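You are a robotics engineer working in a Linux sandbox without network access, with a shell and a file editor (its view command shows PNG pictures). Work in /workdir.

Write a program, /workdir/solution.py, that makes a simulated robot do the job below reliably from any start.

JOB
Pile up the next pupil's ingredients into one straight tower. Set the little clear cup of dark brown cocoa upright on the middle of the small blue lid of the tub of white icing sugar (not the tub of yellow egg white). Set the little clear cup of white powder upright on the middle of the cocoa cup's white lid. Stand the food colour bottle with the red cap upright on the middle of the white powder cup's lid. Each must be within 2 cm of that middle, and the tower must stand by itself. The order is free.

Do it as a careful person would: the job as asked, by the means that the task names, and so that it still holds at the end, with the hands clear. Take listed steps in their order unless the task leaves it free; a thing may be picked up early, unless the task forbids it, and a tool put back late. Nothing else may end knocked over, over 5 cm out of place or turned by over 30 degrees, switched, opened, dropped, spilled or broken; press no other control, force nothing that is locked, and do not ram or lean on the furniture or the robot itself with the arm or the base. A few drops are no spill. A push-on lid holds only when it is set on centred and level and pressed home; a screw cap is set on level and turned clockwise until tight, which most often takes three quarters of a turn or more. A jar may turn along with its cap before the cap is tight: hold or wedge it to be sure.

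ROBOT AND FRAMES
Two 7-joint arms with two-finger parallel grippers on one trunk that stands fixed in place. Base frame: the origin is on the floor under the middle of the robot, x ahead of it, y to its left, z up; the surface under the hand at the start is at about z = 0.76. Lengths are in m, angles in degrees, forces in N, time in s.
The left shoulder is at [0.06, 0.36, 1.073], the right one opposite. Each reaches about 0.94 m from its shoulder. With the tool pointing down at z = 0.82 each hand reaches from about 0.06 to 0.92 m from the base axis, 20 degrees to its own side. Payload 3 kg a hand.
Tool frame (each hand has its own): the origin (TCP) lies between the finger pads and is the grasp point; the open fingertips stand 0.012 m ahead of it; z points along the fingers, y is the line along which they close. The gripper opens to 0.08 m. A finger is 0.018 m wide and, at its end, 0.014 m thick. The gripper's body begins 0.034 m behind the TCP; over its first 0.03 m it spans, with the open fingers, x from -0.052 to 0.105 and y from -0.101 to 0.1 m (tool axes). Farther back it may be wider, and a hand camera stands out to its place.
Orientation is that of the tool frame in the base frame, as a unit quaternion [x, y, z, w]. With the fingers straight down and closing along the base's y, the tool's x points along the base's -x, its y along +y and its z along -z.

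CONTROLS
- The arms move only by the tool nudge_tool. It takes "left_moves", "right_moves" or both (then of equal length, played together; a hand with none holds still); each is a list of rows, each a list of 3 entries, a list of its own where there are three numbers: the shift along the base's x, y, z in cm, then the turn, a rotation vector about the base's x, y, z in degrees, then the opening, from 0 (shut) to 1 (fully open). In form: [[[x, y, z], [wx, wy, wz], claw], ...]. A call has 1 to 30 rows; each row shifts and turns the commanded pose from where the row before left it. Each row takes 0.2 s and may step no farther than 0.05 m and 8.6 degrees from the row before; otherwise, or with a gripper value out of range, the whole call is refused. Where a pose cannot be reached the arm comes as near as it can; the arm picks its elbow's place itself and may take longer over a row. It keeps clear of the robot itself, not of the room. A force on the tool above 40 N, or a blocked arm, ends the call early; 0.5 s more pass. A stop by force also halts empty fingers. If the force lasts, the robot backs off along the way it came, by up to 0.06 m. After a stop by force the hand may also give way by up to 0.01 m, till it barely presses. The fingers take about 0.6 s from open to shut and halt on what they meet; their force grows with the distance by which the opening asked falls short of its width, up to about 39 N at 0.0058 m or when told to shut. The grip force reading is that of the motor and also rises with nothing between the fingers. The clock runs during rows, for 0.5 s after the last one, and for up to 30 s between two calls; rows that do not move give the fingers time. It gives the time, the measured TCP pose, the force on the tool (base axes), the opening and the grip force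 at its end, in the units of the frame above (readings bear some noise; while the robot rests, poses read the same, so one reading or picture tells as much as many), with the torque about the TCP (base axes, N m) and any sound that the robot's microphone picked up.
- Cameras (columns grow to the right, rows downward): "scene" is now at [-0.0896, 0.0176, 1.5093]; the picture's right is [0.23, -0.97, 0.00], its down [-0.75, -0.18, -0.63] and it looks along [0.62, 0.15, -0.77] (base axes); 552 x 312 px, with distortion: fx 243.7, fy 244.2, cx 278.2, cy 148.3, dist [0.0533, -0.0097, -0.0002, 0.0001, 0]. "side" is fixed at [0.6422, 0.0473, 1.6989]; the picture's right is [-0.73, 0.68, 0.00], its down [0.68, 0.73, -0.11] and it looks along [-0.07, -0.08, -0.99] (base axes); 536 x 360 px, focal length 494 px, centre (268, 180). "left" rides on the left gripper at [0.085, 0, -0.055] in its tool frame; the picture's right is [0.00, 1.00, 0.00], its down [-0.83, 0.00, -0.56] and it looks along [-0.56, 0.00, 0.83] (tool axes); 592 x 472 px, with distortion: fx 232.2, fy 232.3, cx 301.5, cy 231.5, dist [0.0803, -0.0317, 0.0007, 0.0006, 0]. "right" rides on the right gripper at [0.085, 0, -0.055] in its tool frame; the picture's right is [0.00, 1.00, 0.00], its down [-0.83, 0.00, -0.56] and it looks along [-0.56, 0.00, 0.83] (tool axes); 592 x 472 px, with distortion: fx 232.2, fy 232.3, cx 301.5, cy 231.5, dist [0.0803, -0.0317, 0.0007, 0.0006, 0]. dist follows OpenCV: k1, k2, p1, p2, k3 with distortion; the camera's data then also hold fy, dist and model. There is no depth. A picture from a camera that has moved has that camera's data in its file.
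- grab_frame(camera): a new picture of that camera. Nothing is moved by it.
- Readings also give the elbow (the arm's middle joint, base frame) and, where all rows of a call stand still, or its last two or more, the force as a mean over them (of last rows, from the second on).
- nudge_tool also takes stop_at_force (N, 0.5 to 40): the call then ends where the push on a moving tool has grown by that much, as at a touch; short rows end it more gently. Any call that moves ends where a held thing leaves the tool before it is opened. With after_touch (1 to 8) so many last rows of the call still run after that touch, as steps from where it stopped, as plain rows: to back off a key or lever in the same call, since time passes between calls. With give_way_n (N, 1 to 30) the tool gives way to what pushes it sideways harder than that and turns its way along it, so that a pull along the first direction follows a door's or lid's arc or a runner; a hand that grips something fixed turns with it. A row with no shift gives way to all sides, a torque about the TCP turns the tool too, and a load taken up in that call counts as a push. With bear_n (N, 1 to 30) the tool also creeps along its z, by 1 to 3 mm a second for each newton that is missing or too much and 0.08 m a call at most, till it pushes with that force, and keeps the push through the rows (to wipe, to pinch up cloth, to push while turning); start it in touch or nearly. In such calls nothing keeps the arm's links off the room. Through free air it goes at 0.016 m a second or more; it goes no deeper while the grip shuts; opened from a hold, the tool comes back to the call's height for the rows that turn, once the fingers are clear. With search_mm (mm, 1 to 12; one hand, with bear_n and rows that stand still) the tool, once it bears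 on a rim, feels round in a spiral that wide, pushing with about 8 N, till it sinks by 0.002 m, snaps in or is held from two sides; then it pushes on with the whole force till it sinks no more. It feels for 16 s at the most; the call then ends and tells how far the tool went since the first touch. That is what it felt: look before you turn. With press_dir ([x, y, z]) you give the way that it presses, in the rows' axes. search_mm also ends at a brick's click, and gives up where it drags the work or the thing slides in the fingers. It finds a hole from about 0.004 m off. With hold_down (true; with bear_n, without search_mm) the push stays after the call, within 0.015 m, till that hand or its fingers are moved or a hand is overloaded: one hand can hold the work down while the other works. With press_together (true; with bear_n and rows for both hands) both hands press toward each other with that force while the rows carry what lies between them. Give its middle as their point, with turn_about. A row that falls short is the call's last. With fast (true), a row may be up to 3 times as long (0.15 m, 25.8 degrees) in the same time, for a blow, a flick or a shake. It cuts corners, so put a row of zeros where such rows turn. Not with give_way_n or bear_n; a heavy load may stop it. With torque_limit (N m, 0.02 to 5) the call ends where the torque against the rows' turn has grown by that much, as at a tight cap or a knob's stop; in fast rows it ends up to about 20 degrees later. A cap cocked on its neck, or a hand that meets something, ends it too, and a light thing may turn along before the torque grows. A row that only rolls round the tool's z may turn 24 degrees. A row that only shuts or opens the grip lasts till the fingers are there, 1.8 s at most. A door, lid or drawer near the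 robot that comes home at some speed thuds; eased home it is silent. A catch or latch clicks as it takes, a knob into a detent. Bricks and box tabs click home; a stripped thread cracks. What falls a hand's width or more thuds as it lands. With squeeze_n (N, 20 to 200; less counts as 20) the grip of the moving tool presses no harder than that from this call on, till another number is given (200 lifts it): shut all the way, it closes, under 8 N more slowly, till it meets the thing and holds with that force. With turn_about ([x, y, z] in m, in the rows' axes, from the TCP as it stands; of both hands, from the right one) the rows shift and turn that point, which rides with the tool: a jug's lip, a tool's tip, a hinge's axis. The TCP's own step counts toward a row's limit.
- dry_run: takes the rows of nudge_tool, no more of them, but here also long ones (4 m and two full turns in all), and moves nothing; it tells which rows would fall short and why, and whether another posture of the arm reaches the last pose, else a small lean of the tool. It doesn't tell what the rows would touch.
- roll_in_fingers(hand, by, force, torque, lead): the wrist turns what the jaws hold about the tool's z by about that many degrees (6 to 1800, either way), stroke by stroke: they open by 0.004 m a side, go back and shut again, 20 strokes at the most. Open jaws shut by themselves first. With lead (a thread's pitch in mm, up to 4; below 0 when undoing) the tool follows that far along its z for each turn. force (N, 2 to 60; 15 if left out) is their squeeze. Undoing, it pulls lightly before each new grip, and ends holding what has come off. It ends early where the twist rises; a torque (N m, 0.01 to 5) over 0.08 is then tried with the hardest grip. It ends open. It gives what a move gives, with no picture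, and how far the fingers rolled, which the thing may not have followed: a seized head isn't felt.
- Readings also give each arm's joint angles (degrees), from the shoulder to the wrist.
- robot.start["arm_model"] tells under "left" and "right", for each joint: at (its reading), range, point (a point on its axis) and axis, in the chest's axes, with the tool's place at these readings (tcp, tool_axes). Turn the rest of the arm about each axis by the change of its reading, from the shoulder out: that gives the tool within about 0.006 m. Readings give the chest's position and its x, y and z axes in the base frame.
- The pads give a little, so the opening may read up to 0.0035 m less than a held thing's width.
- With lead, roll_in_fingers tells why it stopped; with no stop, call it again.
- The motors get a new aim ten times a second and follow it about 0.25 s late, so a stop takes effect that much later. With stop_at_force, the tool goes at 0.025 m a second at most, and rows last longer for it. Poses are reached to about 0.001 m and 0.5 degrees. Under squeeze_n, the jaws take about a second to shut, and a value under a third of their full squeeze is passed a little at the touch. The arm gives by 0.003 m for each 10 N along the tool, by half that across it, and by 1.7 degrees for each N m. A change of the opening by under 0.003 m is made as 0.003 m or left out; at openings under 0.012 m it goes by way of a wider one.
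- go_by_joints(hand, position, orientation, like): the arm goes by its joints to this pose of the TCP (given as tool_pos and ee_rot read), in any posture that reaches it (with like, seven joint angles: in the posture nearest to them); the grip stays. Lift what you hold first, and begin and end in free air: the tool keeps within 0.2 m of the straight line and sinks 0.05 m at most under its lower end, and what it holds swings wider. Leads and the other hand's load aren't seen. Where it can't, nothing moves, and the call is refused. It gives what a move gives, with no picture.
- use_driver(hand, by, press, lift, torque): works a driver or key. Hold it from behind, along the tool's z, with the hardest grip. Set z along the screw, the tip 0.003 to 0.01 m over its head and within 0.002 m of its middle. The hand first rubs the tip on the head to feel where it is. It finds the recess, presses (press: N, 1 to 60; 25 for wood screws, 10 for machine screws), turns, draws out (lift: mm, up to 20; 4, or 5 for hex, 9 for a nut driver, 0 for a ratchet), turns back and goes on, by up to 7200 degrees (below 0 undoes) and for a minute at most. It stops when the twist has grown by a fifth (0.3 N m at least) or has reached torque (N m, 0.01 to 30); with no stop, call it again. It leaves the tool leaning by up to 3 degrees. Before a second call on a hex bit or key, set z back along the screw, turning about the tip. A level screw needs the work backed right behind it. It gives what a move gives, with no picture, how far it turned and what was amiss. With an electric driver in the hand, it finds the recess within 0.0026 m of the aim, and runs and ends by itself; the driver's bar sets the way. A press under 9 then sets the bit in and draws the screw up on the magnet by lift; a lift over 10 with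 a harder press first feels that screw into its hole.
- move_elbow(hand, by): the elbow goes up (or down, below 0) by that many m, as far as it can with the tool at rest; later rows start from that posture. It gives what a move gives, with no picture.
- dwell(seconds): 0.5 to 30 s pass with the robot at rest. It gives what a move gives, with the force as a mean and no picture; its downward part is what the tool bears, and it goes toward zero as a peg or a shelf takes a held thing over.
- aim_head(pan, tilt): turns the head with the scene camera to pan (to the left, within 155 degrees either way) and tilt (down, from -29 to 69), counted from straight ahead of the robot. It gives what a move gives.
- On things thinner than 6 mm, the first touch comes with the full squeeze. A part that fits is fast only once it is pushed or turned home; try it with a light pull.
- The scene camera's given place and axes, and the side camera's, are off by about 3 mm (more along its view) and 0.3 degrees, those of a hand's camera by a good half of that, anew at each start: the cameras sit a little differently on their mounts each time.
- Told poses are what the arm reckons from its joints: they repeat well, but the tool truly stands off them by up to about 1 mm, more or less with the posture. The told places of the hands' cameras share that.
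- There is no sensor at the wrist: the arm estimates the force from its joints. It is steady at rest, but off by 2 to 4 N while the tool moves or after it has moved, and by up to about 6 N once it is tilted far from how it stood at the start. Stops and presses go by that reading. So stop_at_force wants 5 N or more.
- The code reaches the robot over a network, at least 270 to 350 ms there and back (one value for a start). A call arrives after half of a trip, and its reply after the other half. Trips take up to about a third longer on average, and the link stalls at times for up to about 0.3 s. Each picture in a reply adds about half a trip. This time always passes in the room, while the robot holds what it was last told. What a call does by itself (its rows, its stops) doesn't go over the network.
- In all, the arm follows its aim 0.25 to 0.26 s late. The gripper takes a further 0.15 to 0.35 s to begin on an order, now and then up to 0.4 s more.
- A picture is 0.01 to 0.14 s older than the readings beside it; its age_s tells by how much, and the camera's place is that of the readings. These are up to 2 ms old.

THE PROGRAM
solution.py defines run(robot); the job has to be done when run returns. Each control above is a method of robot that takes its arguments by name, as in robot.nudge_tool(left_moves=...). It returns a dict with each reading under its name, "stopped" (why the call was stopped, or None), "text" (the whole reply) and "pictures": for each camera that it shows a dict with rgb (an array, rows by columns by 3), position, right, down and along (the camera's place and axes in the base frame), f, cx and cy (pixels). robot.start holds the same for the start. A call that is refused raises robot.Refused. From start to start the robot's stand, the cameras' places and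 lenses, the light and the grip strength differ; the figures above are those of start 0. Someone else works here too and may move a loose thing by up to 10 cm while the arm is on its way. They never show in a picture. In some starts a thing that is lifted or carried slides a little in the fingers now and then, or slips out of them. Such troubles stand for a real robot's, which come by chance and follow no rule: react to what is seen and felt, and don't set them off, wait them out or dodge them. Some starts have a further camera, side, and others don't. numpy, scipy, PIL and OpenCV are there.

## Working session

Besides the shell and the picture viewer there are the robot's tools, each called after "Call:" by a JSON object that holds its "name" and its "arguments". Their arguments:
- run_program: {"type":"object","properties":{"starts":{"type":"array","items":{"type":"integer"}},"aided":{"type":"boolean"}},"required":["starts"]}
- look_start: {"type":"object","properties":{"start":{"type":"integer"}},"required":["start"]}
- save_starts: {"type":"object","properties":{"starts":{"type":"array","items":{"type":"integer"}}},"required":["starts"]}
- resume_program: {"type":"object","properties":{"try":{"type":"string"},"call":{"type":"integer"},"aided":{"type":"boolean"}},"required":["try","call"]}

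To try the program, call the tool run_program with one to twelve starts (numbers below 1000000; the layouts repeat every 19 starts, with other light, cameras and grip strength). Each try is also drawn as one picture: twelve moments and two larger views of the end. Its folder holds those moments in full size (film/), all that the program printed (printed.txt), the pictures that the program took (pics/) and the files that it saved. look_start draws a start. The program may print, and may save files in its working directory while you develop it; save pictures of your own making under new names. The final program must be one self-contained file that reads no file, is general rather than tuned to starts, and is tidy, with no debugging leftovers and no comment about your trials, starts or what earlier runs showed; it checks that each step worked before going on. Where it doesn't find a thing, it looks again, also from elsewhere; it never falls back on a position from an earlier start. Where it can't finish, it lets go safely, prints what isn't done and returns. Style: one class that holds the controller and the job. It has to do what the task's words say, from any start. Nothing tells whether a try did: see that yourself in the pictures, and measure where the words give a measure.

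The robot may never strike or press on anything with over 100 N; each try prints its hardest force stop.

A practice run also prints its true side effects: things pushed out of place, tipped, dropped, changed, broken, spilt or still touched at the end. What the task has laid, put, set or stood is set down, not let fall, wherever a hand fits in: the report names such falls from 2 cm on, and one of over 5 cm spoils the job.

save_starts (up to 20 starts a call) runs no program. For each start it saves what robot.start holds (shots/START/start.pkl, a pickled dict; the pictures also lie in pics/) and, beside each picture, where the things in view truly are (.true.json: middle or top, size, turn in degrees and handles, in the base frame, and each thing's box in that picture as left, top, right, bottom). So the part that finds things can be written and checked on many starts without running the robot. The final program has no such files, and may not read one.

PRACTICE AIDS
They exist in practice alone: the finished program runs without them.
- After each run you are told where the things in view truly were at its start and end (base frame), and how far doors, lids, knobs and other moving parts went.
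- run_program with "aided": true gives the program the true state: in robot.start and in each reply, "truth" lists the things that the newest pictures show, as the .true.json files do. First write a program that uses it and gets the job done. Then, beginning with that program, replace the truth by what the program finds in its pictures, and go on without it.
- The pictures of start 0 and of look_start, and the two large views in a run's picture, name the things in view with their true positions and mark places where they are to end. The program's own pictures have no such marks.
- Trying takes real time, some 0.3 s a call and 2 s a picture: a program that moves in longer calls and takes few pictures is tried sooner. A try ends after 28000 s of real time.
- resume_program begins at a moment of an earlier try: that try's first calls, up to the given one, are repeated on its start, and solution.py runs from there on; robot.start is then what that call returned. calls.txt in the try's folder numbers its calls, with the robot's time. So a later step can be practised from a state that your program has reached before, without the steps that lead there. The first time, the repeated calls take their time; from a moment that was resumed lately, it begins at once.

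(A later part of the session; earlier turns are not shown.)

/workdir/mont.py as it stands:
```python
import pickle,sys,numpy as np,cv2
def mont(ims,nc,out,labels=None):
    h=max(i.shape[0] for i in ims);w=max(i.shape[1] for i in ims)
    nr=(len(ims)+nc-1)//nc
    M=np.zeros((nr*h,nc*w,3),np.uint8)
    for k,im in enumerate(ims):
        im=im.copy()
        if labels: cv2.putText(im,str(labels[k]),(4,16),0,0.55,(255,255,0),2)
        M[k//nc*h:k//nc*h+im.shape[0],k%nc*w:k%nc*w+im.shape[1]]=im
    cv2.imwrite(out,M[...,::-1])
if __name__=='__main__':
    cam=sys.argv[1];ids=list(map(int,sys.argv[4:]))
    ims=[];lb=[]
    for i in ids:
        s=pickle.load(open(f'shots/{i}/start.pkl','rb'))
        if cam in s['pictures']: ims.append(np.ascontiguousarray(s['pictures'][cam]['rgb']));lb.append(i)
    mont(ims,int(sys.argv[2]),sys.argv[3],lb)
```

View /workdir/v/m.png

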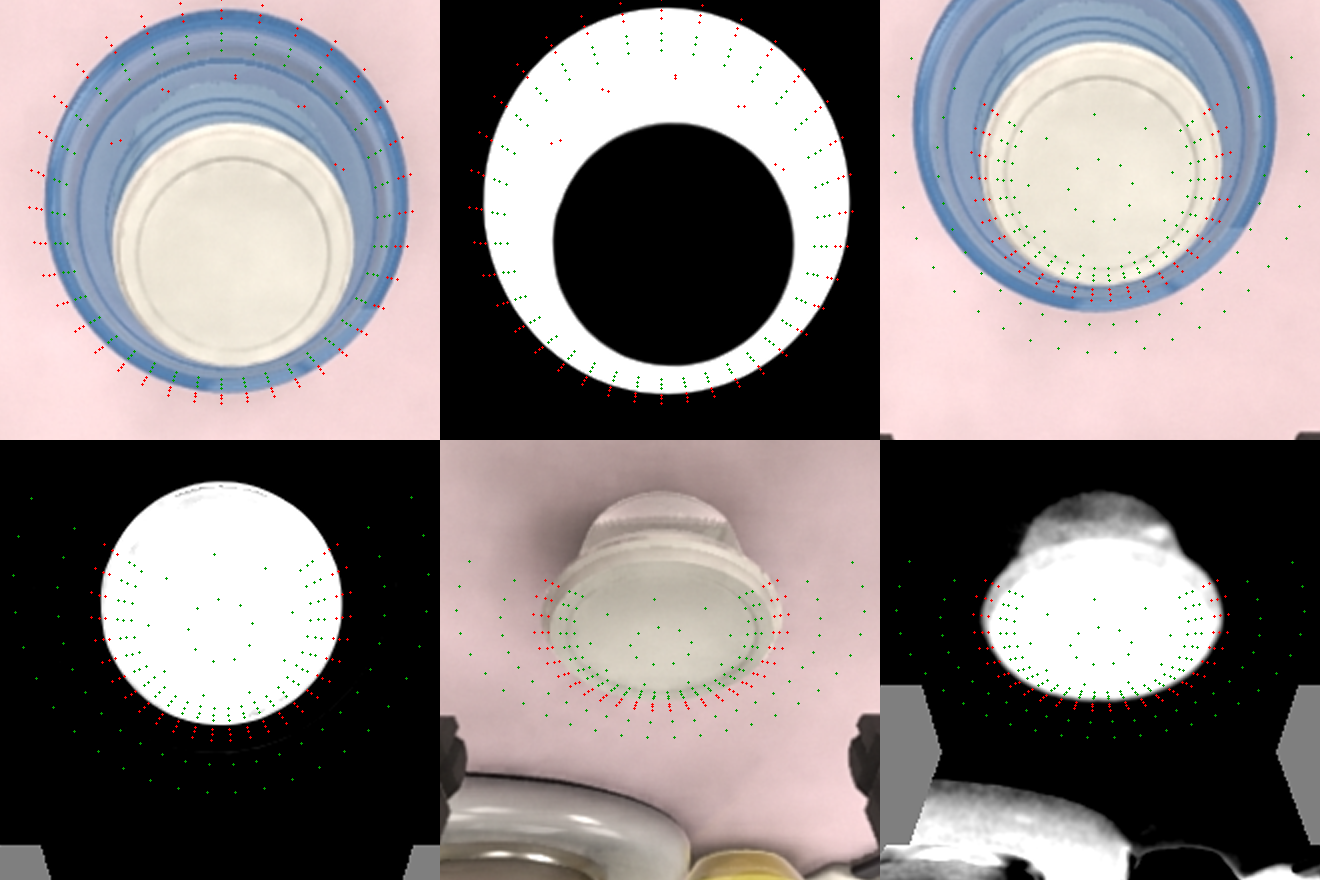

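```bash
cd /workdir && cat main.py && cat hook.py
```

```text
"""Stacks the cocoa cup, the white powder cup and the red-capped bottle on the icing sugar tub.

The job goes in rounds: look over the table, check the tower, fetch the next thing and set it
down by touch. A step that fails ends its round, and the next round looks from elsewhere.

A pose is [x, y, z, yaw, tilt, roll] in m and degrees. With all angles at zero the fingers point
down and the hand's camera is on the robot's side; a positive tilt swings the fingers forward.
The place of a thing is that of its foot, the middle of its underside.
"""
from types import SimpleNamespace

import cv2
import numpy as np
from scipy.ndimage import map_coordinates
from scipy.spatial.transform import Rotation

UP = np.array([0.0, 0.0, 1.0])
FINGERS_DOWN = Rotation.from_quat([0, 1, 0, 0])
SHOULDERS = {"left": np.array([0.06, 0.36]), "right": np.array([0.06, -0.36])}
FULL_OPENING = 0.08
SQUEEZE = 20
REACH = 0.92
PARK_X, PARK_Y, PARK_Z = 0.39, 0.39, 1.08

TABLE = 0.76
TUB_HEIGHT = 0.059
WORK_MIDDLE, WORK_HALF = np.array([0.64, 0.0, TABLE]), 0.44
OFF_MIDDLE = 0.012  # A thing farther than this from the middle of its lid is set again.
MOST_SLIDE = 0.008  # A thing that has slid farther in the fingers is put back and taken anew.
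ROUNDS = 18

# Each outlook is a pose for the look over the table and a swing for the closer looks.
OUTLOOKS = [([0.56, -0.08, 1.07, 10, 0, 0], 0), ([0.50, 0.03, 1.07, 15, 0, 0], 20),
            ([0.56, -0.25, 1.07, 5, 0, 0], -20), ([0.42, -0.10, 1.07, 5, -10, 0], 35),
            ([0.60, -0.05, 1.02, 15, 5, 0], -35)]

# Points on the underside of the open hand, with a margin, in the tool frame.
HAND_POINTS = np.array(
    [(x, y, -0.03) for x in np.arange(-0.06, 0.116, 0.0125) for y in np.arange(-0.11, 0.111, 0.0125)
     if x < 0.045 or abs(y) < 0.036]
    + [(x, side * y, z) for x in (-0.012, 0, 0.012) for y in (0.04, 0.05, 0.06)
       for z in (0.008, -0.01) for side in (-1, 1)])

# The colour maps of a picture. BARE is the tablecloth, OPEN the cloth or a blue lid.
WHITE, BLUE, RED, YELLOW, BARE, OPEN, LIGHT = range(7)


def ring(profile, angles):
    """Points at each (radius, height) round a thing's axis; angle 0 faces the camera."""
    cos, sin = np.cos(np.radians(angles)), np.sin(np.radians(angles))
    return np.vstack([np.stack(np.broadcast_arrays(r * cos, r * sin, z), -1) for r, z in profile])


def rim(edges, angles, side):
    """Points just inside (-1) or outside (1) a lid's outline: its top edge far, its low edge near."""
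    radius, z = (np.interp(np.cos(np.radians(angles)), [-0.4, 0.5], ends) for ends in zip(*edges))
    return ring([(radius + side * gap, z) for gap in (0.0015, 0.003, 0.005)], angles)


# A shape has parts (points, colour map, value wanted there) and the least score that counts.
ALL_ROUND, FAR_SIDE = np.arange(5, 360, 10), np.arange(55, 310, 10)
FRONT, BACK = np.arange(-60, 61, 30), np.arange(120, 241, 30)
TUB_LID, CUP_LID = [(0.0508, 0.061), (0.0538, 0.054)], [(0.0263, 0.031), (0.0284, 0.026)]
CAP_FLANKS = [(ring([(0.012, 0.074), (0.015, 0.074), (0.012, 0.082), (0.015, 0.082)], [angle]), RED, 0)
              for angle in (90, 270)]
SHOULDER = (ring([(0.0155, 0.055), (0.014, 0.058)], FRONT), WHITE, 1)
TUB = SimpleNamespace(least=0.56, parts=[
    (rim(TUB_LID, ALL_ROUND, -1), BLUE, 1),
    (rim(TUB_LID, ALL_ROUND, 1), BLUE, 0),
    (ring([(0.045, 0.015), (0.045, 0.03)], FRONT), YELLOW, 0)])
CUP = SimpleNamespace(least=0.28, parts=[
    (ring([(0.008, 0.031), (0.018, 0.031)], ALL_ROUND[::4]), WHITE, 1),
    (rim(CUP_LID, FAR_SIDE, -1), WHITE, 1),
    *[(rim(CUP_LID, sector, 1), WHITE, 0) for sector in np.array_split(FAR_SIDE, 3)],
    (ring([(0.04, 0.03), (0.05, 0.03)], FAR_SIDE), OPEN, 1)])
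BOTTLE = SimpleNamespace(least=0.33, parts=[
    (np.vstack([ring([(0.01, 0.073), (0.01, 0.08)], FRONT),
                ring([(0.005, 0.086), (0.0075, 0.086)], BACK)]), RED, 1),
    (ring([(0.0105, 0.086), (0.0135, 0.086)], BACK), RED, 0),
    SHOULDER, *CAP_FLANKS])
LYING_BOTTLE = SimpleNamespace(least=0.3, parts=[
    (ring([(0.01, 0.073), (0.01, 0.078), (0.01, 0.083)], FRONT), RED, 1),
    (ring([(0.016, 0.045)], FRONT), RED, 1),
    (ring([(0.016, 0.003), (0.016, 0.008)], FRONT), BARE, 0),
    (ring([(0.02, z) for z in (0.005, 0.015, 0.025, 0.05)], [90, 270]), BARE, 1),
    SHOULDER, *CAP_FLANKS])
BOTTLE_RADIUS, CAP_MIDDLE = 0.016, 0.078

# The things in their order from below. A cup is held just under its lid. The bottle is held with
# the pads well over cap and neck, as their tips can wedge in the cap's lower edge.
PORTION_CUP = dict(shape=CUP, height=0.030, grip=0.0178, widths=(0.046, 0.062))
COCOA = SimpleNamespace(name="the cocoa cup", **PORTION_CUP)
POWDER = SimpleNamespace(name="the white powder cup", **PORTION_CUP)
COLOUR = SimpleNamespace(name="the red food colour bottle", shape=BOTTLE, height=0.086, grip=0.0745,
                         widths=(0.017, 0.024))
THINGS = [COCOA, POWDER, COLOUR]


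class TowerBuilder:
    """The controller and the job. A step that fails raises RuntimeError."""

    def __init__(self, robot):
        self.robot = robot
        self.readings = dict(robot.start)
        self.hand = "right"
        self.aims = {hand: self.measured(hand) for hand in SHOULDERS}
        self.claws = {hand: 1.0 for hand in SHOULDERS}
        self.tint_counts = {hand: np.zeros((200, 200)) for hand in SHOULDERS}
        self.views = []  # The pictures of this round.
        self.swing = 0
        self.held = None
        self.tub = None
        self.laid = 0  # The most things that can be on the tower.
        self.done = 0  # The things that were seen in their place.
        self.offsets = np.zeros((len(THINGS) + 1, 3))  # Of each lid's middle from the tub's.

    # ---------------------------------------------------------------- the job

    def build(self):
        setbacks = 0
        self.attempt(self.clear_hands)
        for _ in range(ROUNDS):
            if not self.attempt(self.play_round, *OUTLOOKS[setbacks % len(OUTLOOKS)]):
                setbacks += 1
            if self.done == len(THINGS):
                break
        if not any(self.attempt(self.put_back) for _ in range(2)):
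            self.attempt(self.let_go)
        if not any(self.attempt(self.clear_hands) for _ in range(2)):
            print("Not done: the hands could not be cleared.")
        for thing in THINGS[self.done:]:
            print(f"Not done: {thing.name} was not seen in its place on the tower.")
        if self.done == len(THINGS):
            print("The tower stands.")

    def attempt(self, step, *arguments):
        try:
            step(*arguments)
        except (RuntimeError, self.robot.Refused) as trouble:
            print(f"Setback: {trouble}")
            return False
        return True

    def play_round(self, viewpoint, swing):
        self.put_back()
        self.views, self.swing = [], swing
        self.use("right")
        self.travel(np.array(viewpoint, float))
        overview = self.look()
        self.tub = self.locate(overview, TUB, WORK_MIDDLE, WORK_HALF, "the icing sugar tub")
        foot = self.check_tower()
        if self.done == len(THINGS):
            return
        thing = THINGS[self.done]
        if foot is None:
            foot = self.find_bottle(overview) if thing is COLOUR else self.find_cup(overview, thing)
        self.pick(thing, foot)
        self.place()

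    def clear_hands(self):
        self.use("left" if self.hand == "right" else "right")
        self.park()

    def seat(self, level):
        """The middle of the lid that the thing of this level is to stand on."""
        height = TUB_HEIGHT + sum(thing.height for thing in THINGS[:level])
        return self.tub + self.offsets[level] + height * UP

    def check_tower(self):
        """Counts the things in their place; returns the top one's foot if it is off the middle."""
        if not self.laid:
            return None
        self.use(self.hand_for(self.tub))
        behind = 0.02 if THINGS[self.laid - 1] is COLOUR else -0.045
        self.travel(self.vantage(self.tub, behind, self.safe_height(), -5))
        view = self.look()
        self.tub = self.locate(view, TUB, self.tub, 0.03, "the tub under the tower")
        tops = [(score, level, foot) for level in range(self.laid)
                for score, foot in self.find(view, THINGS[level].shape, self.seat(level), 0.036)]
        if not tops:
            self.done = 0
            return None
        _, self.done, foot = max(tops, key=lambda top: top[0])
        if np.linalg.norm(foot - self.seat(self.done)) > OFF_MIDDLE:
            print(f"Setting {THINGS[self.done].name} again: it is off the middle.")
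            return foot
        self.done += 1
        self.offsets[self.done, :2] = (foot - self.tub)[:2]
        return None

    def find_cup(self, overview, thing):
        """While both cups are on the table, the cocoa is the one with the darker content."""
        feet = [foot for _, foot in self.find(overview, CUP, WORK_MIDDLE, WORK_HALF, count=5)
                if not self.behind_tower(overview, foot)]
        if thing is POWDER and feet:
            return feet[0]
        cups = []
        for foot in feet:
            cups += self.inspect_cup(foot)
            if len(cups) == 2:
                (dark, cocoa), (light, _) = sorted(cups, key=lambda cup: cup[0])
                if not light - dark > 0.08:
                    raise RuntimeError("the two cups look alike")
                return cocoa
        raise RuntimeError(f"{thing.name} is not in sight")

    def behind_tower(self, view, foot):
        """Whether a lid seen at this place is really the one on top of the tower."""
        lid, top = foot + COCOA.height * UP, self.seat(self.done)
        sight = view["position"] - lid
        return np.linalg.norm(lid + sight * (top - lid)[2] / sight[2] - top) < 0.04

    def inspect_cup(self, foot):
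        """Looks at a cup's wall from low down; returns [(its brightness, the foot)] or []."""
        def blocked(swing):
            eye = self.vantage(foot, 0.3, TABLE + 0.17, 0, swing)[:3]
            across = np.cross(eye - foot, UP) / 0.3
            lines = [np.linspace(foot, eye, 30)[4:18] + gap * across for gap in (-0.025, 0, 0.025)]
            return self.clutter(np.vstack(lines)) + abs(swing) / 20

        swing = min((0, -20, 20, -40, 40), key=blocked)
        self.travel(self.vantage(foot, 0.2, self.safe_height(), 10, swing))
        view = self.look()
        cups = []
        for _, foot in self.find(view, CUP, foot, 0.02):
            wall = [self.read(view, ring([(0.021, z)], np.arange(-45, 46, 15)), LIGHT, foot)
                    for z in (0.002, 0.005, 0.008, 0.011)]
            cups.append((np.min(wall) / self.read(view, CUP.parts[0][0], LIGHT, foot)[0], foot))
        return cups

    def find_bottle(self, overview):
        """Returns the foot of the standing bottle; one that has fallen over is stood up first."""
        standing = self.find(overview, BOTTLE, WORK_MIDDLE, WORK_HALF)
        lying = self.find_lying(overview, WORK_MIDDLE, WORK_HALF)
        if lying and not (standing and standing[0][0] > lying[0][0]):
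            print(f"Standing up {COLOUR.name}: it lies on its side.")
            return self.stand_up(*lying[0][1:])
        if not standing:
            raise RuntimeError(f"{COLOUR.name} is not in sight")
        return standing[0][1]

    def stand_up(self, cap, heading):
        """Takes the lying bottle by its cap, turns it a quarter and sets it on a free spot."""
        self.use(self.hand_for(cap + 0.1 * self.direction(heading)))
        self.travel(self.vantage(cap, 0.0, self.safe_height() + 0.03, -10))
        cap, heading = self.locate_lying(cap, 0.03)
        yaws = [(heading + slack, abs(slack)) for slack in (0, -8, 8, -16, 16)]
        grasp = self.choose([(self.pose(cap, (yaw + 180) % 360 - 180, -35), cost) for yaw, cost in yaws])
        self.travel(self.at_height(grasp, cap[2] + 0.07))
        grasp[:3] = self.locate_lying(cap, 0.012)[0] + 0.002 * UP
        self.grip(COLOUR, grasp)
        self.lift()
        spots = [np.array([x, y, TABLE]) for x in np.arange(0.44, 0.66, 0.04) for y in np.arange(-0.3, 0.31, 0.05)]
        goal = self.choose([(self.pose(spot + CAP_MIDDLE * UP, self.heading(spot), 55),
                             30 * np.linalg.norm(spot - cap) + self.clutter(spot + ring([(0.03, 0.01)], ALL_ROUND)))
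                            for spot in spots])
        self.cross(goal)
        self.set_down(goal)
        return self.at_height(goal, TABLE)[:3]

    def pick(self, thing, foot):
        self.use(self.hand_for(foot))
        self.travel(self.vantage(foot, 0.06, foot[2] + thing.height + 0.14, 10))
        foot = self.locate(self.look(), thing.shape, foot, 0.024, thing.name)
        grasp = self.choose([(self.pose(foot + thing.grip * UP, self.heading(foot) + turn, tilt),
                              abs(turn) / 15 + tilt / 10)
                             for turn in range(-90, 91, 15) for tilt in (0, 10, 20)])
        self.travel(self.at_height(grasp, foot[2] + thing.height + 0.035))
        foot = self.locate(self.look(), thing.shape, foot, 0.012, thing.name)
        grasp[:2] = foot[:2]
        self.grip(thing, grasp)
        if thing is COLOUR:
            feet = self.grid(foot, 0.008, 0.0005)
            seen = feet[self.match(self.look(), BOTTLE, feet).argmax()]
            tool = self.measured()
            self.held.foot_in_tool = self.orientation(tool).inv().apply(seen - tool[:3])
        self.lift()

    def grip(self, thing, grasp):
        self.move(self.at_height(grasp, self.aims[self.hand][2]))
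        if self.move(grasp, step=0.006, touch=8):
            raise RuntimeError(f"the hand met something on its way down to {thing.name}")
        self.require_at(grasp)
        self.set_claw([0.0], squeeze_n=SQUEEZE)
        if not thing.widths[0] < self.opening() < thing.widths[1]:
            raise RuntimeError(f"the fingers did not close on {thing.name}")
        self.held = SimpleNamespace(thing=thing, origin=grasp, width=self.opening(), slide=0.0, foot_in_tool=None)

    def lift(self):
        for height, step in ((self.held.origin[2] + 0.015, 0.005), (self.safe_height(), 0.015)):
            self.move(self.at_height(self.held.origin, max(height, self.aims[self.hand][2])), step)
            self.check_hold()
            if self.held.slide > MOST_SLIDE:
                raise RuntimeError(f"{self.held.thing.name} slid in the fingers")

    def check_hold(self, view=None):
        """Makes sure that the thing is still held, and sees how far the bottle has slid."""
        held = self.held
        if not self.gripping():
            raise RuntimeError(f"{held.thing.name} slipped out of the fingers")
        if held.foot_in_tool is not None:
            tool, slides = self.measured(), np.arange(-0.004, 0.024, 0.0005)
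            feet = tool[:3] + self.orientation(tool).apply(held.foot_in_tool) - np.outer(slides, UP)
            scores = self.match(view or self.look(), BOTTLE, feet)
< truncated lines 306-403 >
...), z)

    def safe_height(self):
        """The height at which the hand and its load pass over the bottles and the tower."""
        tallest = max(COLOUR.height, TUB_HEIGHT + sum(thing.height for thing in THINGS[:self.laid]))
        return TABLE + tallest + 0.035 + (self.held.thing.grip if self.held else 0.018)

    def clutter(self, points):
        """How many of the points no picture of this round shows free, with bare cloth behind them."""
        free = np.fmax.reduce([self.sample(view, points, BARE) for view in self.views])
        return np.sum(1 - np.nan_to_num(free))

    def choose(self, options):
        """Of (pose, cost) options, the reachable one with the least cost, clutter and stretch."""
        def total(option):
            pose, cost = option
            axes = self.orientation(pose)
            points = pose[:3] + axes.apply(HAND_POINTS)
            wrist = pose[:2] - axes.apply([0, 0, 0.18])[:2]
            stretch = max(0.0, np.linalg.norm(wrist - SHOULDERS[self.hand]) - 0.765)
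            return cost + self.clutter(points[points[:, 2] < TABLE + 0.125]) + stretch / 0.004

        for pose, _ in sorted(options, key=total)[:20]:
            over = self.at_height(pose, max(pose[2], self.safe_height()))
            rows = self.rows(self.aims[self.hand], over, 12) + self.rows(over, pose, 3)
            if "fall short" not in self.robot.dry_run(**{f"{self.hand}_moves": rows})["text"]:
                return pose
        raise RuntimeError(f"the {self.hand} hand does not reach the place")

    # ---------------------------------------------------------------- moving

    def measured(self, hand=None):
        hand = hand or self.hand
        turn = Rotation.from_quat(self.readings[f"{hand}_ee_rot"]) * FINGERS_DOWN.inv()
        return np.array([*self.readings[f"{hand}_tool_pos"], *turn.as_euler("ZYX", degrees=True) * [1, -1, 1]])

    def opening(self):
        return self.readings[f"{self.hand}_gripper_width"]

    def gripping(self):
        return self.opening() > self.held.width - 0.004 and self.readings[f"{self.hand}_grasp_force"] > 8

    def is_at(self, pose):
        here = self.measured()
        turn = self.orientation(here) * self.orientation(pose).inv()
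        return np.linalg.norm((here - pose)[:3]) < 0.004 and np.degrees(turn.magnitude()) < 2

    def require_at(self, pose):
        if not self.is_at(pose):
            raise RuntimeError(f"the {self.hand} hand fell short of its aim")

    def rows(self, start, goal, count):
        poses = np.linspace(start, goal, count + 1)
        shifts = np.diff(poses[:, :3], axis=0) * 100
        turns = (self.orientation(poses[1:]) * self.orientation(poses[:-1]).inv()).as_rotvec(degrees=True)
        return [[shift.tolist(), turn.tolist(), self.claws[self.hand]] for shift, turn in zip(shifts, turns)]

    def nudge(self, rows, **options):
        self.readings.update(self.robot.nudge_tool(**{f"{self.hand}_moves": rows}, **options))
        return self.readings["stopped"]

    def move(self, goal, step=0.045, touch=None):
        """Goes straight to a pose, `step` m a row. With `touch` (N) it tells whether it was stopped."""
        start = self.aims[self.hand]
        count = int(max(np.linalg.norm((goal - start)[:3]) / step, np.linalg.norm((goal - start)[3:]) / 7)) + 1
        rows, stopped = self.rows(start, goal, count), None
        while rows and not stopped:
            stopped = self.nudge(rows[:30], **({"stop_at_force": touch} if touch else {}))
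            rows = rows[30:]
        self.aims[self.hand] = goal.copy() if not stopped and self.is_at(goal) else self.measured()
        if stopped and not touch:
            raise RuntimeError(stopped)
        return bool(stopped)

    def set_claw(self, claws, **options):
        claws = [min(1.0, claw) for claw in claws]
        self.claws[self.hand] = claws[-1]
        if self.nudge([[[0, 0, 0], [0, 0, 0], claw] for claw in claws], **options):
            self.aims[self.hand] = self.measured()

    def rise(self):
        here = self.aims[self.hand]
        if here[2] < self.safe_height() - 0.002:
            self.move(self.at_height(here, self.safe_height()), step=0.015)

    def cross(self, goal):
        """Goes over the things on the table to above a pose."""
        if not self.is_at(self.at_height(goal, self.measured()[2])):
            self.rise()
            self.move(self.at_height(goal, max(goal[2], self.safe_height())), 0.025 if self.held else 0.045)

    def travel(self, goal):
        """Brings the empty hand to a pose; from its parking place it first goes sideways."""
        if self.is_at(self.parking()):
            self.move(self.pose([PARK_X, goal[1], PARK_Z], 0, 0))
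        self.cross(goal)
        if not self.is_at(goal):
            self.move(goal, step=0.03)

    def parking(self):
        return self.pose([PARK_X, np.copysign(PARK_Y, SHOULDERS[self.hand][1]), PARK_Z], 0, 0)

    def park(self):
        """Draws the hand back toward the robot and then to its own side."""
        if not self.is_at(self.parking()):
            self.cross(self.pose([PARK_X, self.aims[self.hand][1], PARK_Z], 0, 0))
            self.move(self.parking())

    def use(self, hand):
        if hand != self.hand:
            self.park()
            self.hand = hand

    # ---------------------------------------------------------------- seeing

    def look(self):
        """Takes a picture with the working hand and adds its colour maps."""
        self.readings.update(self.robot.grab_frame(camera=self.hand))
        view = dict(self.readings["pictures"][self.hand])
        rgb = cv2.GaussianBlur(np.asarray(view["rgb"], np.float32), (0, 0), 1.0)
        hidden = self.hand_mask(view)
        green, blue = self.tints(rgb, hidden)
        light = rgb.mean(2) / np.median(rgb[~hidden])

        def ramp(value, none, full):
            return np.clip((value - none) / (full - none), 0, 1)

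        maps = np.empty((7, *hidden.shape), np.float32)
        maps[WHITE] = (ramp(green, 0.01, 0.07) * ramp(green, 0.2, 0.14) * ramp(abs(blue - 0.03), 0.2, 0.1)
                       * ramp(light, 0.25, 0.4))
        maps[BLUE] = ramp(blue, 0.08, 0.24) * ramp(green, 0.25, 0.15)
        maps[RED] = ramp(green, -0.07, -0.25)
        maps[YELLOW] = ramp(green, 0.1, 0.2) * ramp(blue, -0.2, -0.4)
        maps[BARE] = ramp(np.hypot(green, blue / 2), 0.05, 0.025)
        maps[OPEN] = np.maximum(maps[BARE], maps[BLUE])
        maps[LIGHT] = light
        maps[:, hidden] = np.nan
        view["maps"] = maps
        self.views.append(view)
        return view

    def hand_mask(self, view):
        """The pixels that the hand's own fingers and body cover."""
        tool, inner = self.measured(), self.opening() / 2
        tip = [(inner + y, z) for y in (-0.001, 0.016) for z in (-0.007, 0.013)]
        link = [(inner + 0.002, -0.003), (inner + 0.014, -0.003), (inner + 0.014, -0.036), (inner + 0.038, -0.036)]

        def pixels(points):
            return np.stack(self.project(view, tool[:3] + self.orientation(tool).apply(points)), -1).astype(np.int32)

        mask = np.zeros(np.shape(view["rgb"])[:2], np.uint8)
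        for outline in (tip, link):
            for side in (-1, 1):
                corners = [(x, side * y, z) for x in (-0.011, 0.011) for y, z in outline]
                cv2.fillConvexPoly(mask, cv2.convexHull(pixels(corners)), 1)
        mask[pixels([0.023, 0, -0.034])[1]:] = 1
        return mask > 0

    def tints(self, rgb, hidden):
        """How much greener and bluer each pixel is than the tablecloth, the camera's commonest colour."""
        log, clipped = np.log(rgb + 8), rgb > 250
        plain = log[~hidden & ~clipped.any(2) & (rgb.min(2) > 50)]
        counts = self.tint_counts[self.hand]
        counts += np.histogram2d(*(plain[:, ::2] - plain[:, 1:2]).T, bins=200, range=[(-0.5, 0.5)] * 2)[0]
        peak = np.unravel_index(cv2.GaussianBlur(counts, (0, 0), 2).argmax(), counts.shape)
        log = log - np.insert((np.array(peak) - 99.5) / 200, 1, 0)
        # A clipped channel is at least as bright as the others; where green is clipped, all is white.
        log = np.maximum(log, np.where(clipped, np.inf, log).min(2, keepdims=True).clip(max=6))
        r, g, b = np.moveaxis(log, -1, 0)
        return np.where(clipped[..., 1], 0.08, g - (r + b) / 2), np.where(clipped[..., 1], 0.03, b - r)

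    @staticmethod
    def project(view, points):
        axes = np.array([view["right"], view["down"], view["along"]])
        x, y, z = np.moveaxis((points - view["position"]) @ axes.T, -1, 0)
        x, y = x / np.maximum(z, 1e-6), y / np.maximum(z, 1e-6)
        k1, k2, p1, p2, k3 = view.get("dist", np.zeros(5))
        r2 = np.minimum(x * x + y * y, 2.5)
        scale = 1 + r2 * (k1 + r2 * (k2 + r2 * k3))
        x, y = (x * scale + 2 * p1 * x * y + p2 * (r2 + 2 * x * x),
                y * scale + 2 * p2 * x * y + p1 * (r2 + 2 * y * y))
        return view["f"] * x + view["cx"], view.get("fy", view["f"]) * y + view["cy"]

    def sample(self, view, points, colour):
        """A colour map's values at points in the room; NaN where the picture doesn't show them."""
        column, row = self.project(view, points)
        return map_coordinates(view["maps"][colour], [row, column], order=1, cval=np.nan)

    def read(self, view, points, colour, feet, axes=UP):
        """The mean of a colour map over a shape's points, for each of the shape's places."""
        feet = np.atleast_2d(feet)
        axes = np.broadcast_to(axes, feet.shape)
        sides = np.cross(axes, view["position"] - feet)
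        sides /= np.linalg.norm(sides, axis=1, keepdims=True) + 1e-9
        values = self.sample(view, feet[:, None] + points @ np.stack([np.cross(sides, axes), sides, axes], 1), colour)
        seen = np.isfinite(values).sum(1)
        return np.where(seen > 0.55 * len(points), np.nansum(values, 1) / np.maximum(seen, 1), np.nan)

    def match(self, view, shape, feet, axes=UP):
        """Scores from 0 to 1. The first part has to be in sight; others that aren't cost a little."""
        fits = [1 - abs(wanted - self.read(view, points, colour, feet, axes))
                for points, colour, wanted in shape.parts]
        return np.nan_to_num(fits[0]) * np.prod(np.nan_to_num(fits[1:], nan=0.7), axis=0)

    @staticmethod
    def grid(middle, half, step):
        """A level square of places."""
        steps = np.arange(-half, half + step / 2, step)
        return middle + np.stack(np.broadcast_arrays(steps[:, None], steps, 0.0), -1).reshape(-1, 3)

    @staticmethod
    def in_reach(places):
        distances = [np.linalg.norm(places[:, :2] - point, axis=1) for point in SHOULDERS.values()]
        return places[np.minimum(*distances) < REACH]

    def find(self, view, shape, middle, half, count=1):
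        """The best (score, foot) of an upright shape within a square, best first."""
        points, colour, _ = shape.parts[0]
        feet = self.in_reach(self.grid(middle, half, 0.004))
        feet = feet[self.read(view, points[::len(points) // 8], colour, feet) > 0.4]
        scores, found = self.match(view, shape, feet), []
        while len(feet) and len(found) < count + 2:
            foot = feet[scores.argmax()]
            apart = np.linalg.norm(feet - foot, axis=1) > 0.04
            feet, scores = feet[apart], scores[apart]
            for step in (0.001, 0.0003):
                near = self.grid(foot, 4 * step, step)
                fine = self.match(view, shape, near)
                foot = near[fine.argmax()]
            found.append((fine.max(), foot))
        return sorted((hit for hit in found if hit[0] > shape.least), key=lambda hit: -hit[0])[:count]

    def locate(self, view, shape, middle, half, name):
        found = self.find(view, shape, middle, half)
        if not found:
            raise RuntimeError(f"{name} is not where it was looked for")
        return found[0][1]

    def find_lying(self, view, middle, half):
        """Looks for the bottle on its side; returns [(score, its cap, the cap's heading)] or []."""
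        caps = self.in_reach(self.grid(self.at_height(middle, TABLE + BOTTLE_RADIUS), half, 0.003))
        caps, headings = caps[self.sample(view, caps, RED) > 0.6], np.arange(0, 360, 6)
        if not len(caps):
            return []
        for _ in range(2):
            caps, headings = np.repeat(caps, len(headings), axis=0), np.tile(headings, len(caps))
            axes = self.direction(headings)
            scores = self.match(view, LYING_BOTTLE, caps - CAP_MIDDLE * axes, axes)
            cap, heading = caps[scores.argmax()], headings[scores.argmax()]
            caps, headings = self.grid(cap, 0.003, 0.0005), heading + np.arange(-6, 7)
        return [(scores.max(), cap, heading)] if scores.max() > LYING_BOTTLE.least else []

    def locate_lying(self, cap, half):
        found = self.find_lying(self.look(), cap, half)
        if not found:
            raise RuntimeError(f"{COLOUR.name} does not lie where it was looked for")
        return found[0][1:]


def run(robot):
    TowerBuilder(robot).build()


# ---- dev hook
import time as _time
_log = []
def _say(*a):
    _log.append(" ".join(str(x) for x in a))
def _f(x):
    return np.array2string(np.asarray(x, float), precision=4, suppress_small=True, max_line_width=200)
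def _wrap(name, show):
    old = getattr(TowerBuilder, name)
    def new(self, *a, **k):
        t = _time.process_time()
        try:
            r = old(self, *a, **k)
        except Exception as e:
            _say(f"[{self.readings['time']:.1f}] {name} RAISED {e!r}")
            raise
        _say(f"[{self.readings['time']:.1f}] {name} ({_time.process_time()-t:.2f}s)", show(self, r, *a, **k))
        return r
    setattr(TowerBuilder, name, new)
_names = {id(TUB): "TUB", id(CUP): "CUP", id(BOTTLE): "BOTTLE"}
_pics = [0]
def _look(s, r):
    _pics[0] += 1
    return f"pic {_pics[0]} {s.hand} at {_f(s.measured())}"
_wrap("look", _look)
_wrap("find", lambda s, r, v, sh, m, h, count=1: f"{_names[id(sh)]} near {_f(m)} {h}: " + "; ".join(f"{a:.2f} {_f(b)}" for a, b in r))
_wrap("find_lying", lambda s, r, *a: "; ".join(f"{a:.2f} {_f(b)} {c:.0f}" for a, b, c in r))
_wrap("choose", lambda s, r, *a: _f(r))
_wrap("inspect_cup", lambda s, r, *a: "; ".join(f"{a:.2f} {_f(b)}" for a, b in r))
_wrap("check_hold", lambda s, r, *a: f"slide {s.held.slide:.4f} w {s.opening():.4f} F {s.readings[s.hand+'_grasp_force']}")
_wrap("nudge", lambda s, r, rows, **o: f"{s.hand} n={len(rows)} {o} -> {_f(s.measured())} w {s.opening():.4f} g {s.readings[s.hand+'_grasp_force']} F {s.readings[s.hand+'_contact_force']} {(r or '')[:50]}")
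_wrap("check_tower", lambda s, r: f"done {s.done} laid {s.laid} offsets {_f(s.offsets[:, :2].ravel())}")


def run(robot):
    try:
        b = TowerBuilder(robot)
        globals().get("_prologue", lambda b: None)(b)
        b.build()
    finally:
        open("dev.log", "w").write("\n".join(_log) + "\n")
```

```bash
cd /workdir && cat rp.py && ls && ls runs | tail -30
```

```text
"""replay of a dev run's pictures"""
import numpy as np,cv2,glob,json,re,os
import main as M
from main import *
from mont import mont
class Fake:
    Refused=KeyError
    def __init__(s):
        s.start={}
        for h in ('left','right'):
            s.start.update({h+'_tool_pos':[0,0,0],h+'_ee_rot':[0,1,0,0],h+'_gripper_width':.08})
    def grab_frame(s,camera): return {'pictures':{camera:s.pic}}
    def dry_run(s,**k): return {'text':'ok'}
def replay(d,gain=1,noise=0):
    """yields (n, builder, view, following log lines)"""
    fs=[f for f in sorted(glob.glob(d+'/pics/*.png')) if '/000_' not in f]
    L=open(d+'/dev.log').read().split('\n');b=TowerBuilder(Fake());w={'left':.08,'right':.08};n=0
    for i,l in enumerate(L):
        m=re.search(r'nudge \S+ (\w+) .* w (\S+) g',l)
        if m: w[m[1]]=float(m[2])
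        m=re.search(r'look \S+ pic (\d+) (\w+) at \[(.*)\]',l)
        if not m: continue
        h=m[2];pose=np.array(m[3].split(),float);f=fs[n];n+=1
        p={k:(np.array(v) if isinstance(v,list) else v) for k,v in json.load(open(f[:-3]+'json')).items()}
        p['rgb']=cv2.imread(f)[...,::-1]
        if gain!=1 or noise: p['rgb']=np.clip(p['rgb']*gain+np.random.randn(*p['rgb'].shape)*noise,0,255)
        b.robot.pic=p;b.hand=h
        b.readings.update({h+'_tool_pos':pose[:3],h+'_ee_rot':b.orientation(pose).as_quat(),h+'_gripper_width':w[h]})
        b.views=b.views[-8:]
        rest=[]
        for k in L[i+1:]:
            if ' look ' in k: break
            rest.append(k)
        yield n,b,b.look(),rest
def overlay(b,v,shape,foot,colour=None,scale=3,half=110):
    im=np.array(v['rgb'],np.uint8) if colour is None else np.repeat((np.nan_to_num(v['maps'][colour],nan=.5)*255).astype(np.uint8)[...,None],3,2)
    im=cv2.resize(im,None,fx=scale,fy=scale,interpolation=cv2.INTER_CUBIC)
    side=np.cross(UP,v['position']-foot);side/=np.linalg.norm(side);A=np.array([np.cross(side,UP),side,UP]);allp=[]
    for pts,c,want in shape.parts:
        x,y=b.project(v,foot+pts@A);allp.append(np.c_[x,y])
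        for xx,yy in zip(x,y): cv2.circle(im,(int((xx+.5)*scale),int((yy+.5)*scale)),1,(0,160,0) if want else (255,0,0),-1)
    cx,cy=(np.vstack(allp).mean(0)*scale).astype(int);h=half*scale
    im=np.pad(im,((h,h),(h,h),(0,0)))
    return im[cy:cy+2*h,cx:cx+2*h]
def parts(b,v,shape,foot): return [round(float(1-abs(w-b.read(v,p,c,foot)[0])),2) for p,c,w in shape.parts]
aided1.py
data.py
exp1.py
exp2.py
exp3.py
exp3b.py
exp4.py
exp5.py
hook.py
lib0.py
logmont.py
main.py
main_v1.py
mont.py
off.py
pics
rp.py
runmont.py
runs
shots
solution.py
st1.py
start0
summ.py
t1.py
tr.sh
v
vis.py
z1.py
z10.py
z2.py
z3.py
z4.py
z5.py
z6.py
z7.py
z8.py
z9.py
zoom.py
006_start200
006_start201
006_start202
006_start203
007_start203
008_start203
009_start203
010_start200
011_start200
012_start200
012_start201
012_start202
012_start203
013_start103
013_start104
013_start2
014_start103
014_start104
014_start2
015_start200
015_start202
015_start203
016_start204
016_start205
016_start206
016_start207
016_start208
016_start209
016_start210
016_start211
```

```bash
cd /workdir && sed -n 296,410p main.py
```

```text
    def check_hold(self, view=None):
        """Makes sure that the thing is still held, and sees how far the bottle has slid."""
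        held = self.held
        if not self.gripping():
            raise RuntimeError(f"{held.thing.name} slipped out of the fingers")
        if held.foot_in_tool is not None:
            tool, slides = self.measured(), np.arange(-0.004, 0.024, 0.0005)
            feet = tool[:3] + self.orientation(tool).apply(held.foot_in_tool) - np.outer(slides, UP)
            scores = self.match(view or self.look(), BOTTLE, feet)
            if scores.max() < 0.1:
                raise RuntimeError(f"{held.thing.name} is not seen upright between the fingers")
            held.slide = slides[scores.argmax()]

    def place(self):
        grip, tilt = self.held.thing.grip * UP, self.held.origin[4]
        goal = self.choose([(self.pose(self.seat(self.done) + grip, self.heading(self.tub) + turn, tilt),
                             abs(turn) / 5) for turn in range(-45, 46, 15)])
        for _ in range(3):
            self.cross(goal)
            view = self.look()
            self.check_hold(view)
            self.tub = self.locate(view, TUB, self.tub, 0.12, "the tub under the hand")
            goal[:3] = self.seat(self.done) + grip
            if np.linalg.norm((goal - self.measured())[:2]) < 0.01:
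                self.laid = max(self.laid, self.done + 1)
                self.set_down(goal)
                return
        raise RuntimeError("the hand does not get over the tub")

    def set_down(self, goal):
        """Lowers the held thing till it touches and lets go. A touch at an odd height is felt again."""
        expected = goal[2] + self.held.slide
        over = self.at_height(goal, self.aims[self.hand][2])
        self.move(over)
        self.require_at(over)
        self.move(self.at_height(goal, min(expected + 0.008, over[2])), step=0.004, touch=8)
        felt = expected
        for _ in range(4):
            touched = self.move(self.at_height(goal, expected - 0.01), step=0.001, touch=5)
            if not self.gripping():
                raise RuntimeError(f"{self.held.thing.name} slipped out on the way down")
            height = self.measured()[2]
            if not touched or height > expected + 0.022:
                break
            if abs(height - felt) < 0.0025:
                self.release()
                return
            felt = height
            self.move(self.at_height(goal, height + 0.005), step=0.003)
        raise RuntimeError(f"no footing was felt for {self.held.thing.name}")

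    def release(self):
        """Eases the grip, lifts the fingertips over the rim of the lid below, opens and rises."""
        claw = self.opening() / FULL_OPENING
        self.set_claw([claw + ease for ease in (0.02, 0.02, 0.06, 0.12, 0.2)])
        self.held = None
        self.move(self.at_height(self.aims[self.hand], self.measured()[2] + 0.003))
        self.set_claw([1.0])
        self.rise()

    def put_back(self):
        """Frees the hand after a setback: a thing that is still held goes back where it was."""
        if self.held and self.gripping():
            self.cross(self.held.origin)
            self.set_down(self.held.origin)
        elif self.claws[self.hand] < 1:
            self.release()

    def let_go(self):
        """Lowers the hand where it is till its load rests on something, and opens it."""
        if self.held:
            self.move(self.at_height(self.aims[self.hand], TABLE + self.held.thing.grip), 0.002, touch=8)
        self.release()

    # ---------------------------------------------------------------- choosing poses

    @staticmethod
    def pose(position, yaw, tilt):
        return np.array([*position, yaw, tilt, 0.0])

    @staticmethod
    def at_height(pose, z):
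        return np.array([*pose[:2], z, *pose[3:]])

    @staticmethod
    def orientation(pose):
        return Rotation.from_euler("ZYX", pose[..., 3:] * [1, -1, 1], degrees=True) * FINGERS_DOWN

    @staticmethod
    def direction(heading):
        angle = np.radians(heading)
        return np.stack([np.cos(angle), np.sin(angle), 0 * angle], -1)

    @staticmethod
    def hand_for(point):
        """The right hand, unless the point is far for it and nearer to the left one."""
        left, right = (np.linalg.norm(point[:2] - SHOULDERS[hand]) for hand in ("left", "right"))
        return "left" if right > max(left, 0.72) else "right"

    def heading(self, point):
        x, y = point[:2] - SHOULDERS[self.hand]
        return np.degrees(np.arctan2(y, x))

    def vantage(self, point, behind, z, tilt, swing=0):
        """A pose that faces a point from some way behind it."""
        yaw = self.heading(point) + self.swing + swing
        return self.at_height(self.pose(point - behind * self.direction(yaw), yaw, tilt), z)

    def safe_height(self):
        """The height at which the hand and its load pass over the bottles and the tower."""
        tallest = max(COLOUR.height, TUB_HEIGHT + sum(thing.height for thing in THINGS[:self.laid]))
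        return TABLE + tallest + 0.035 + (self.held.thing.grip if self.held else 0.018)

    def clutter(self, points):
        """How many of the points no picture of this round shows free, with bare cloth behind them."""
```

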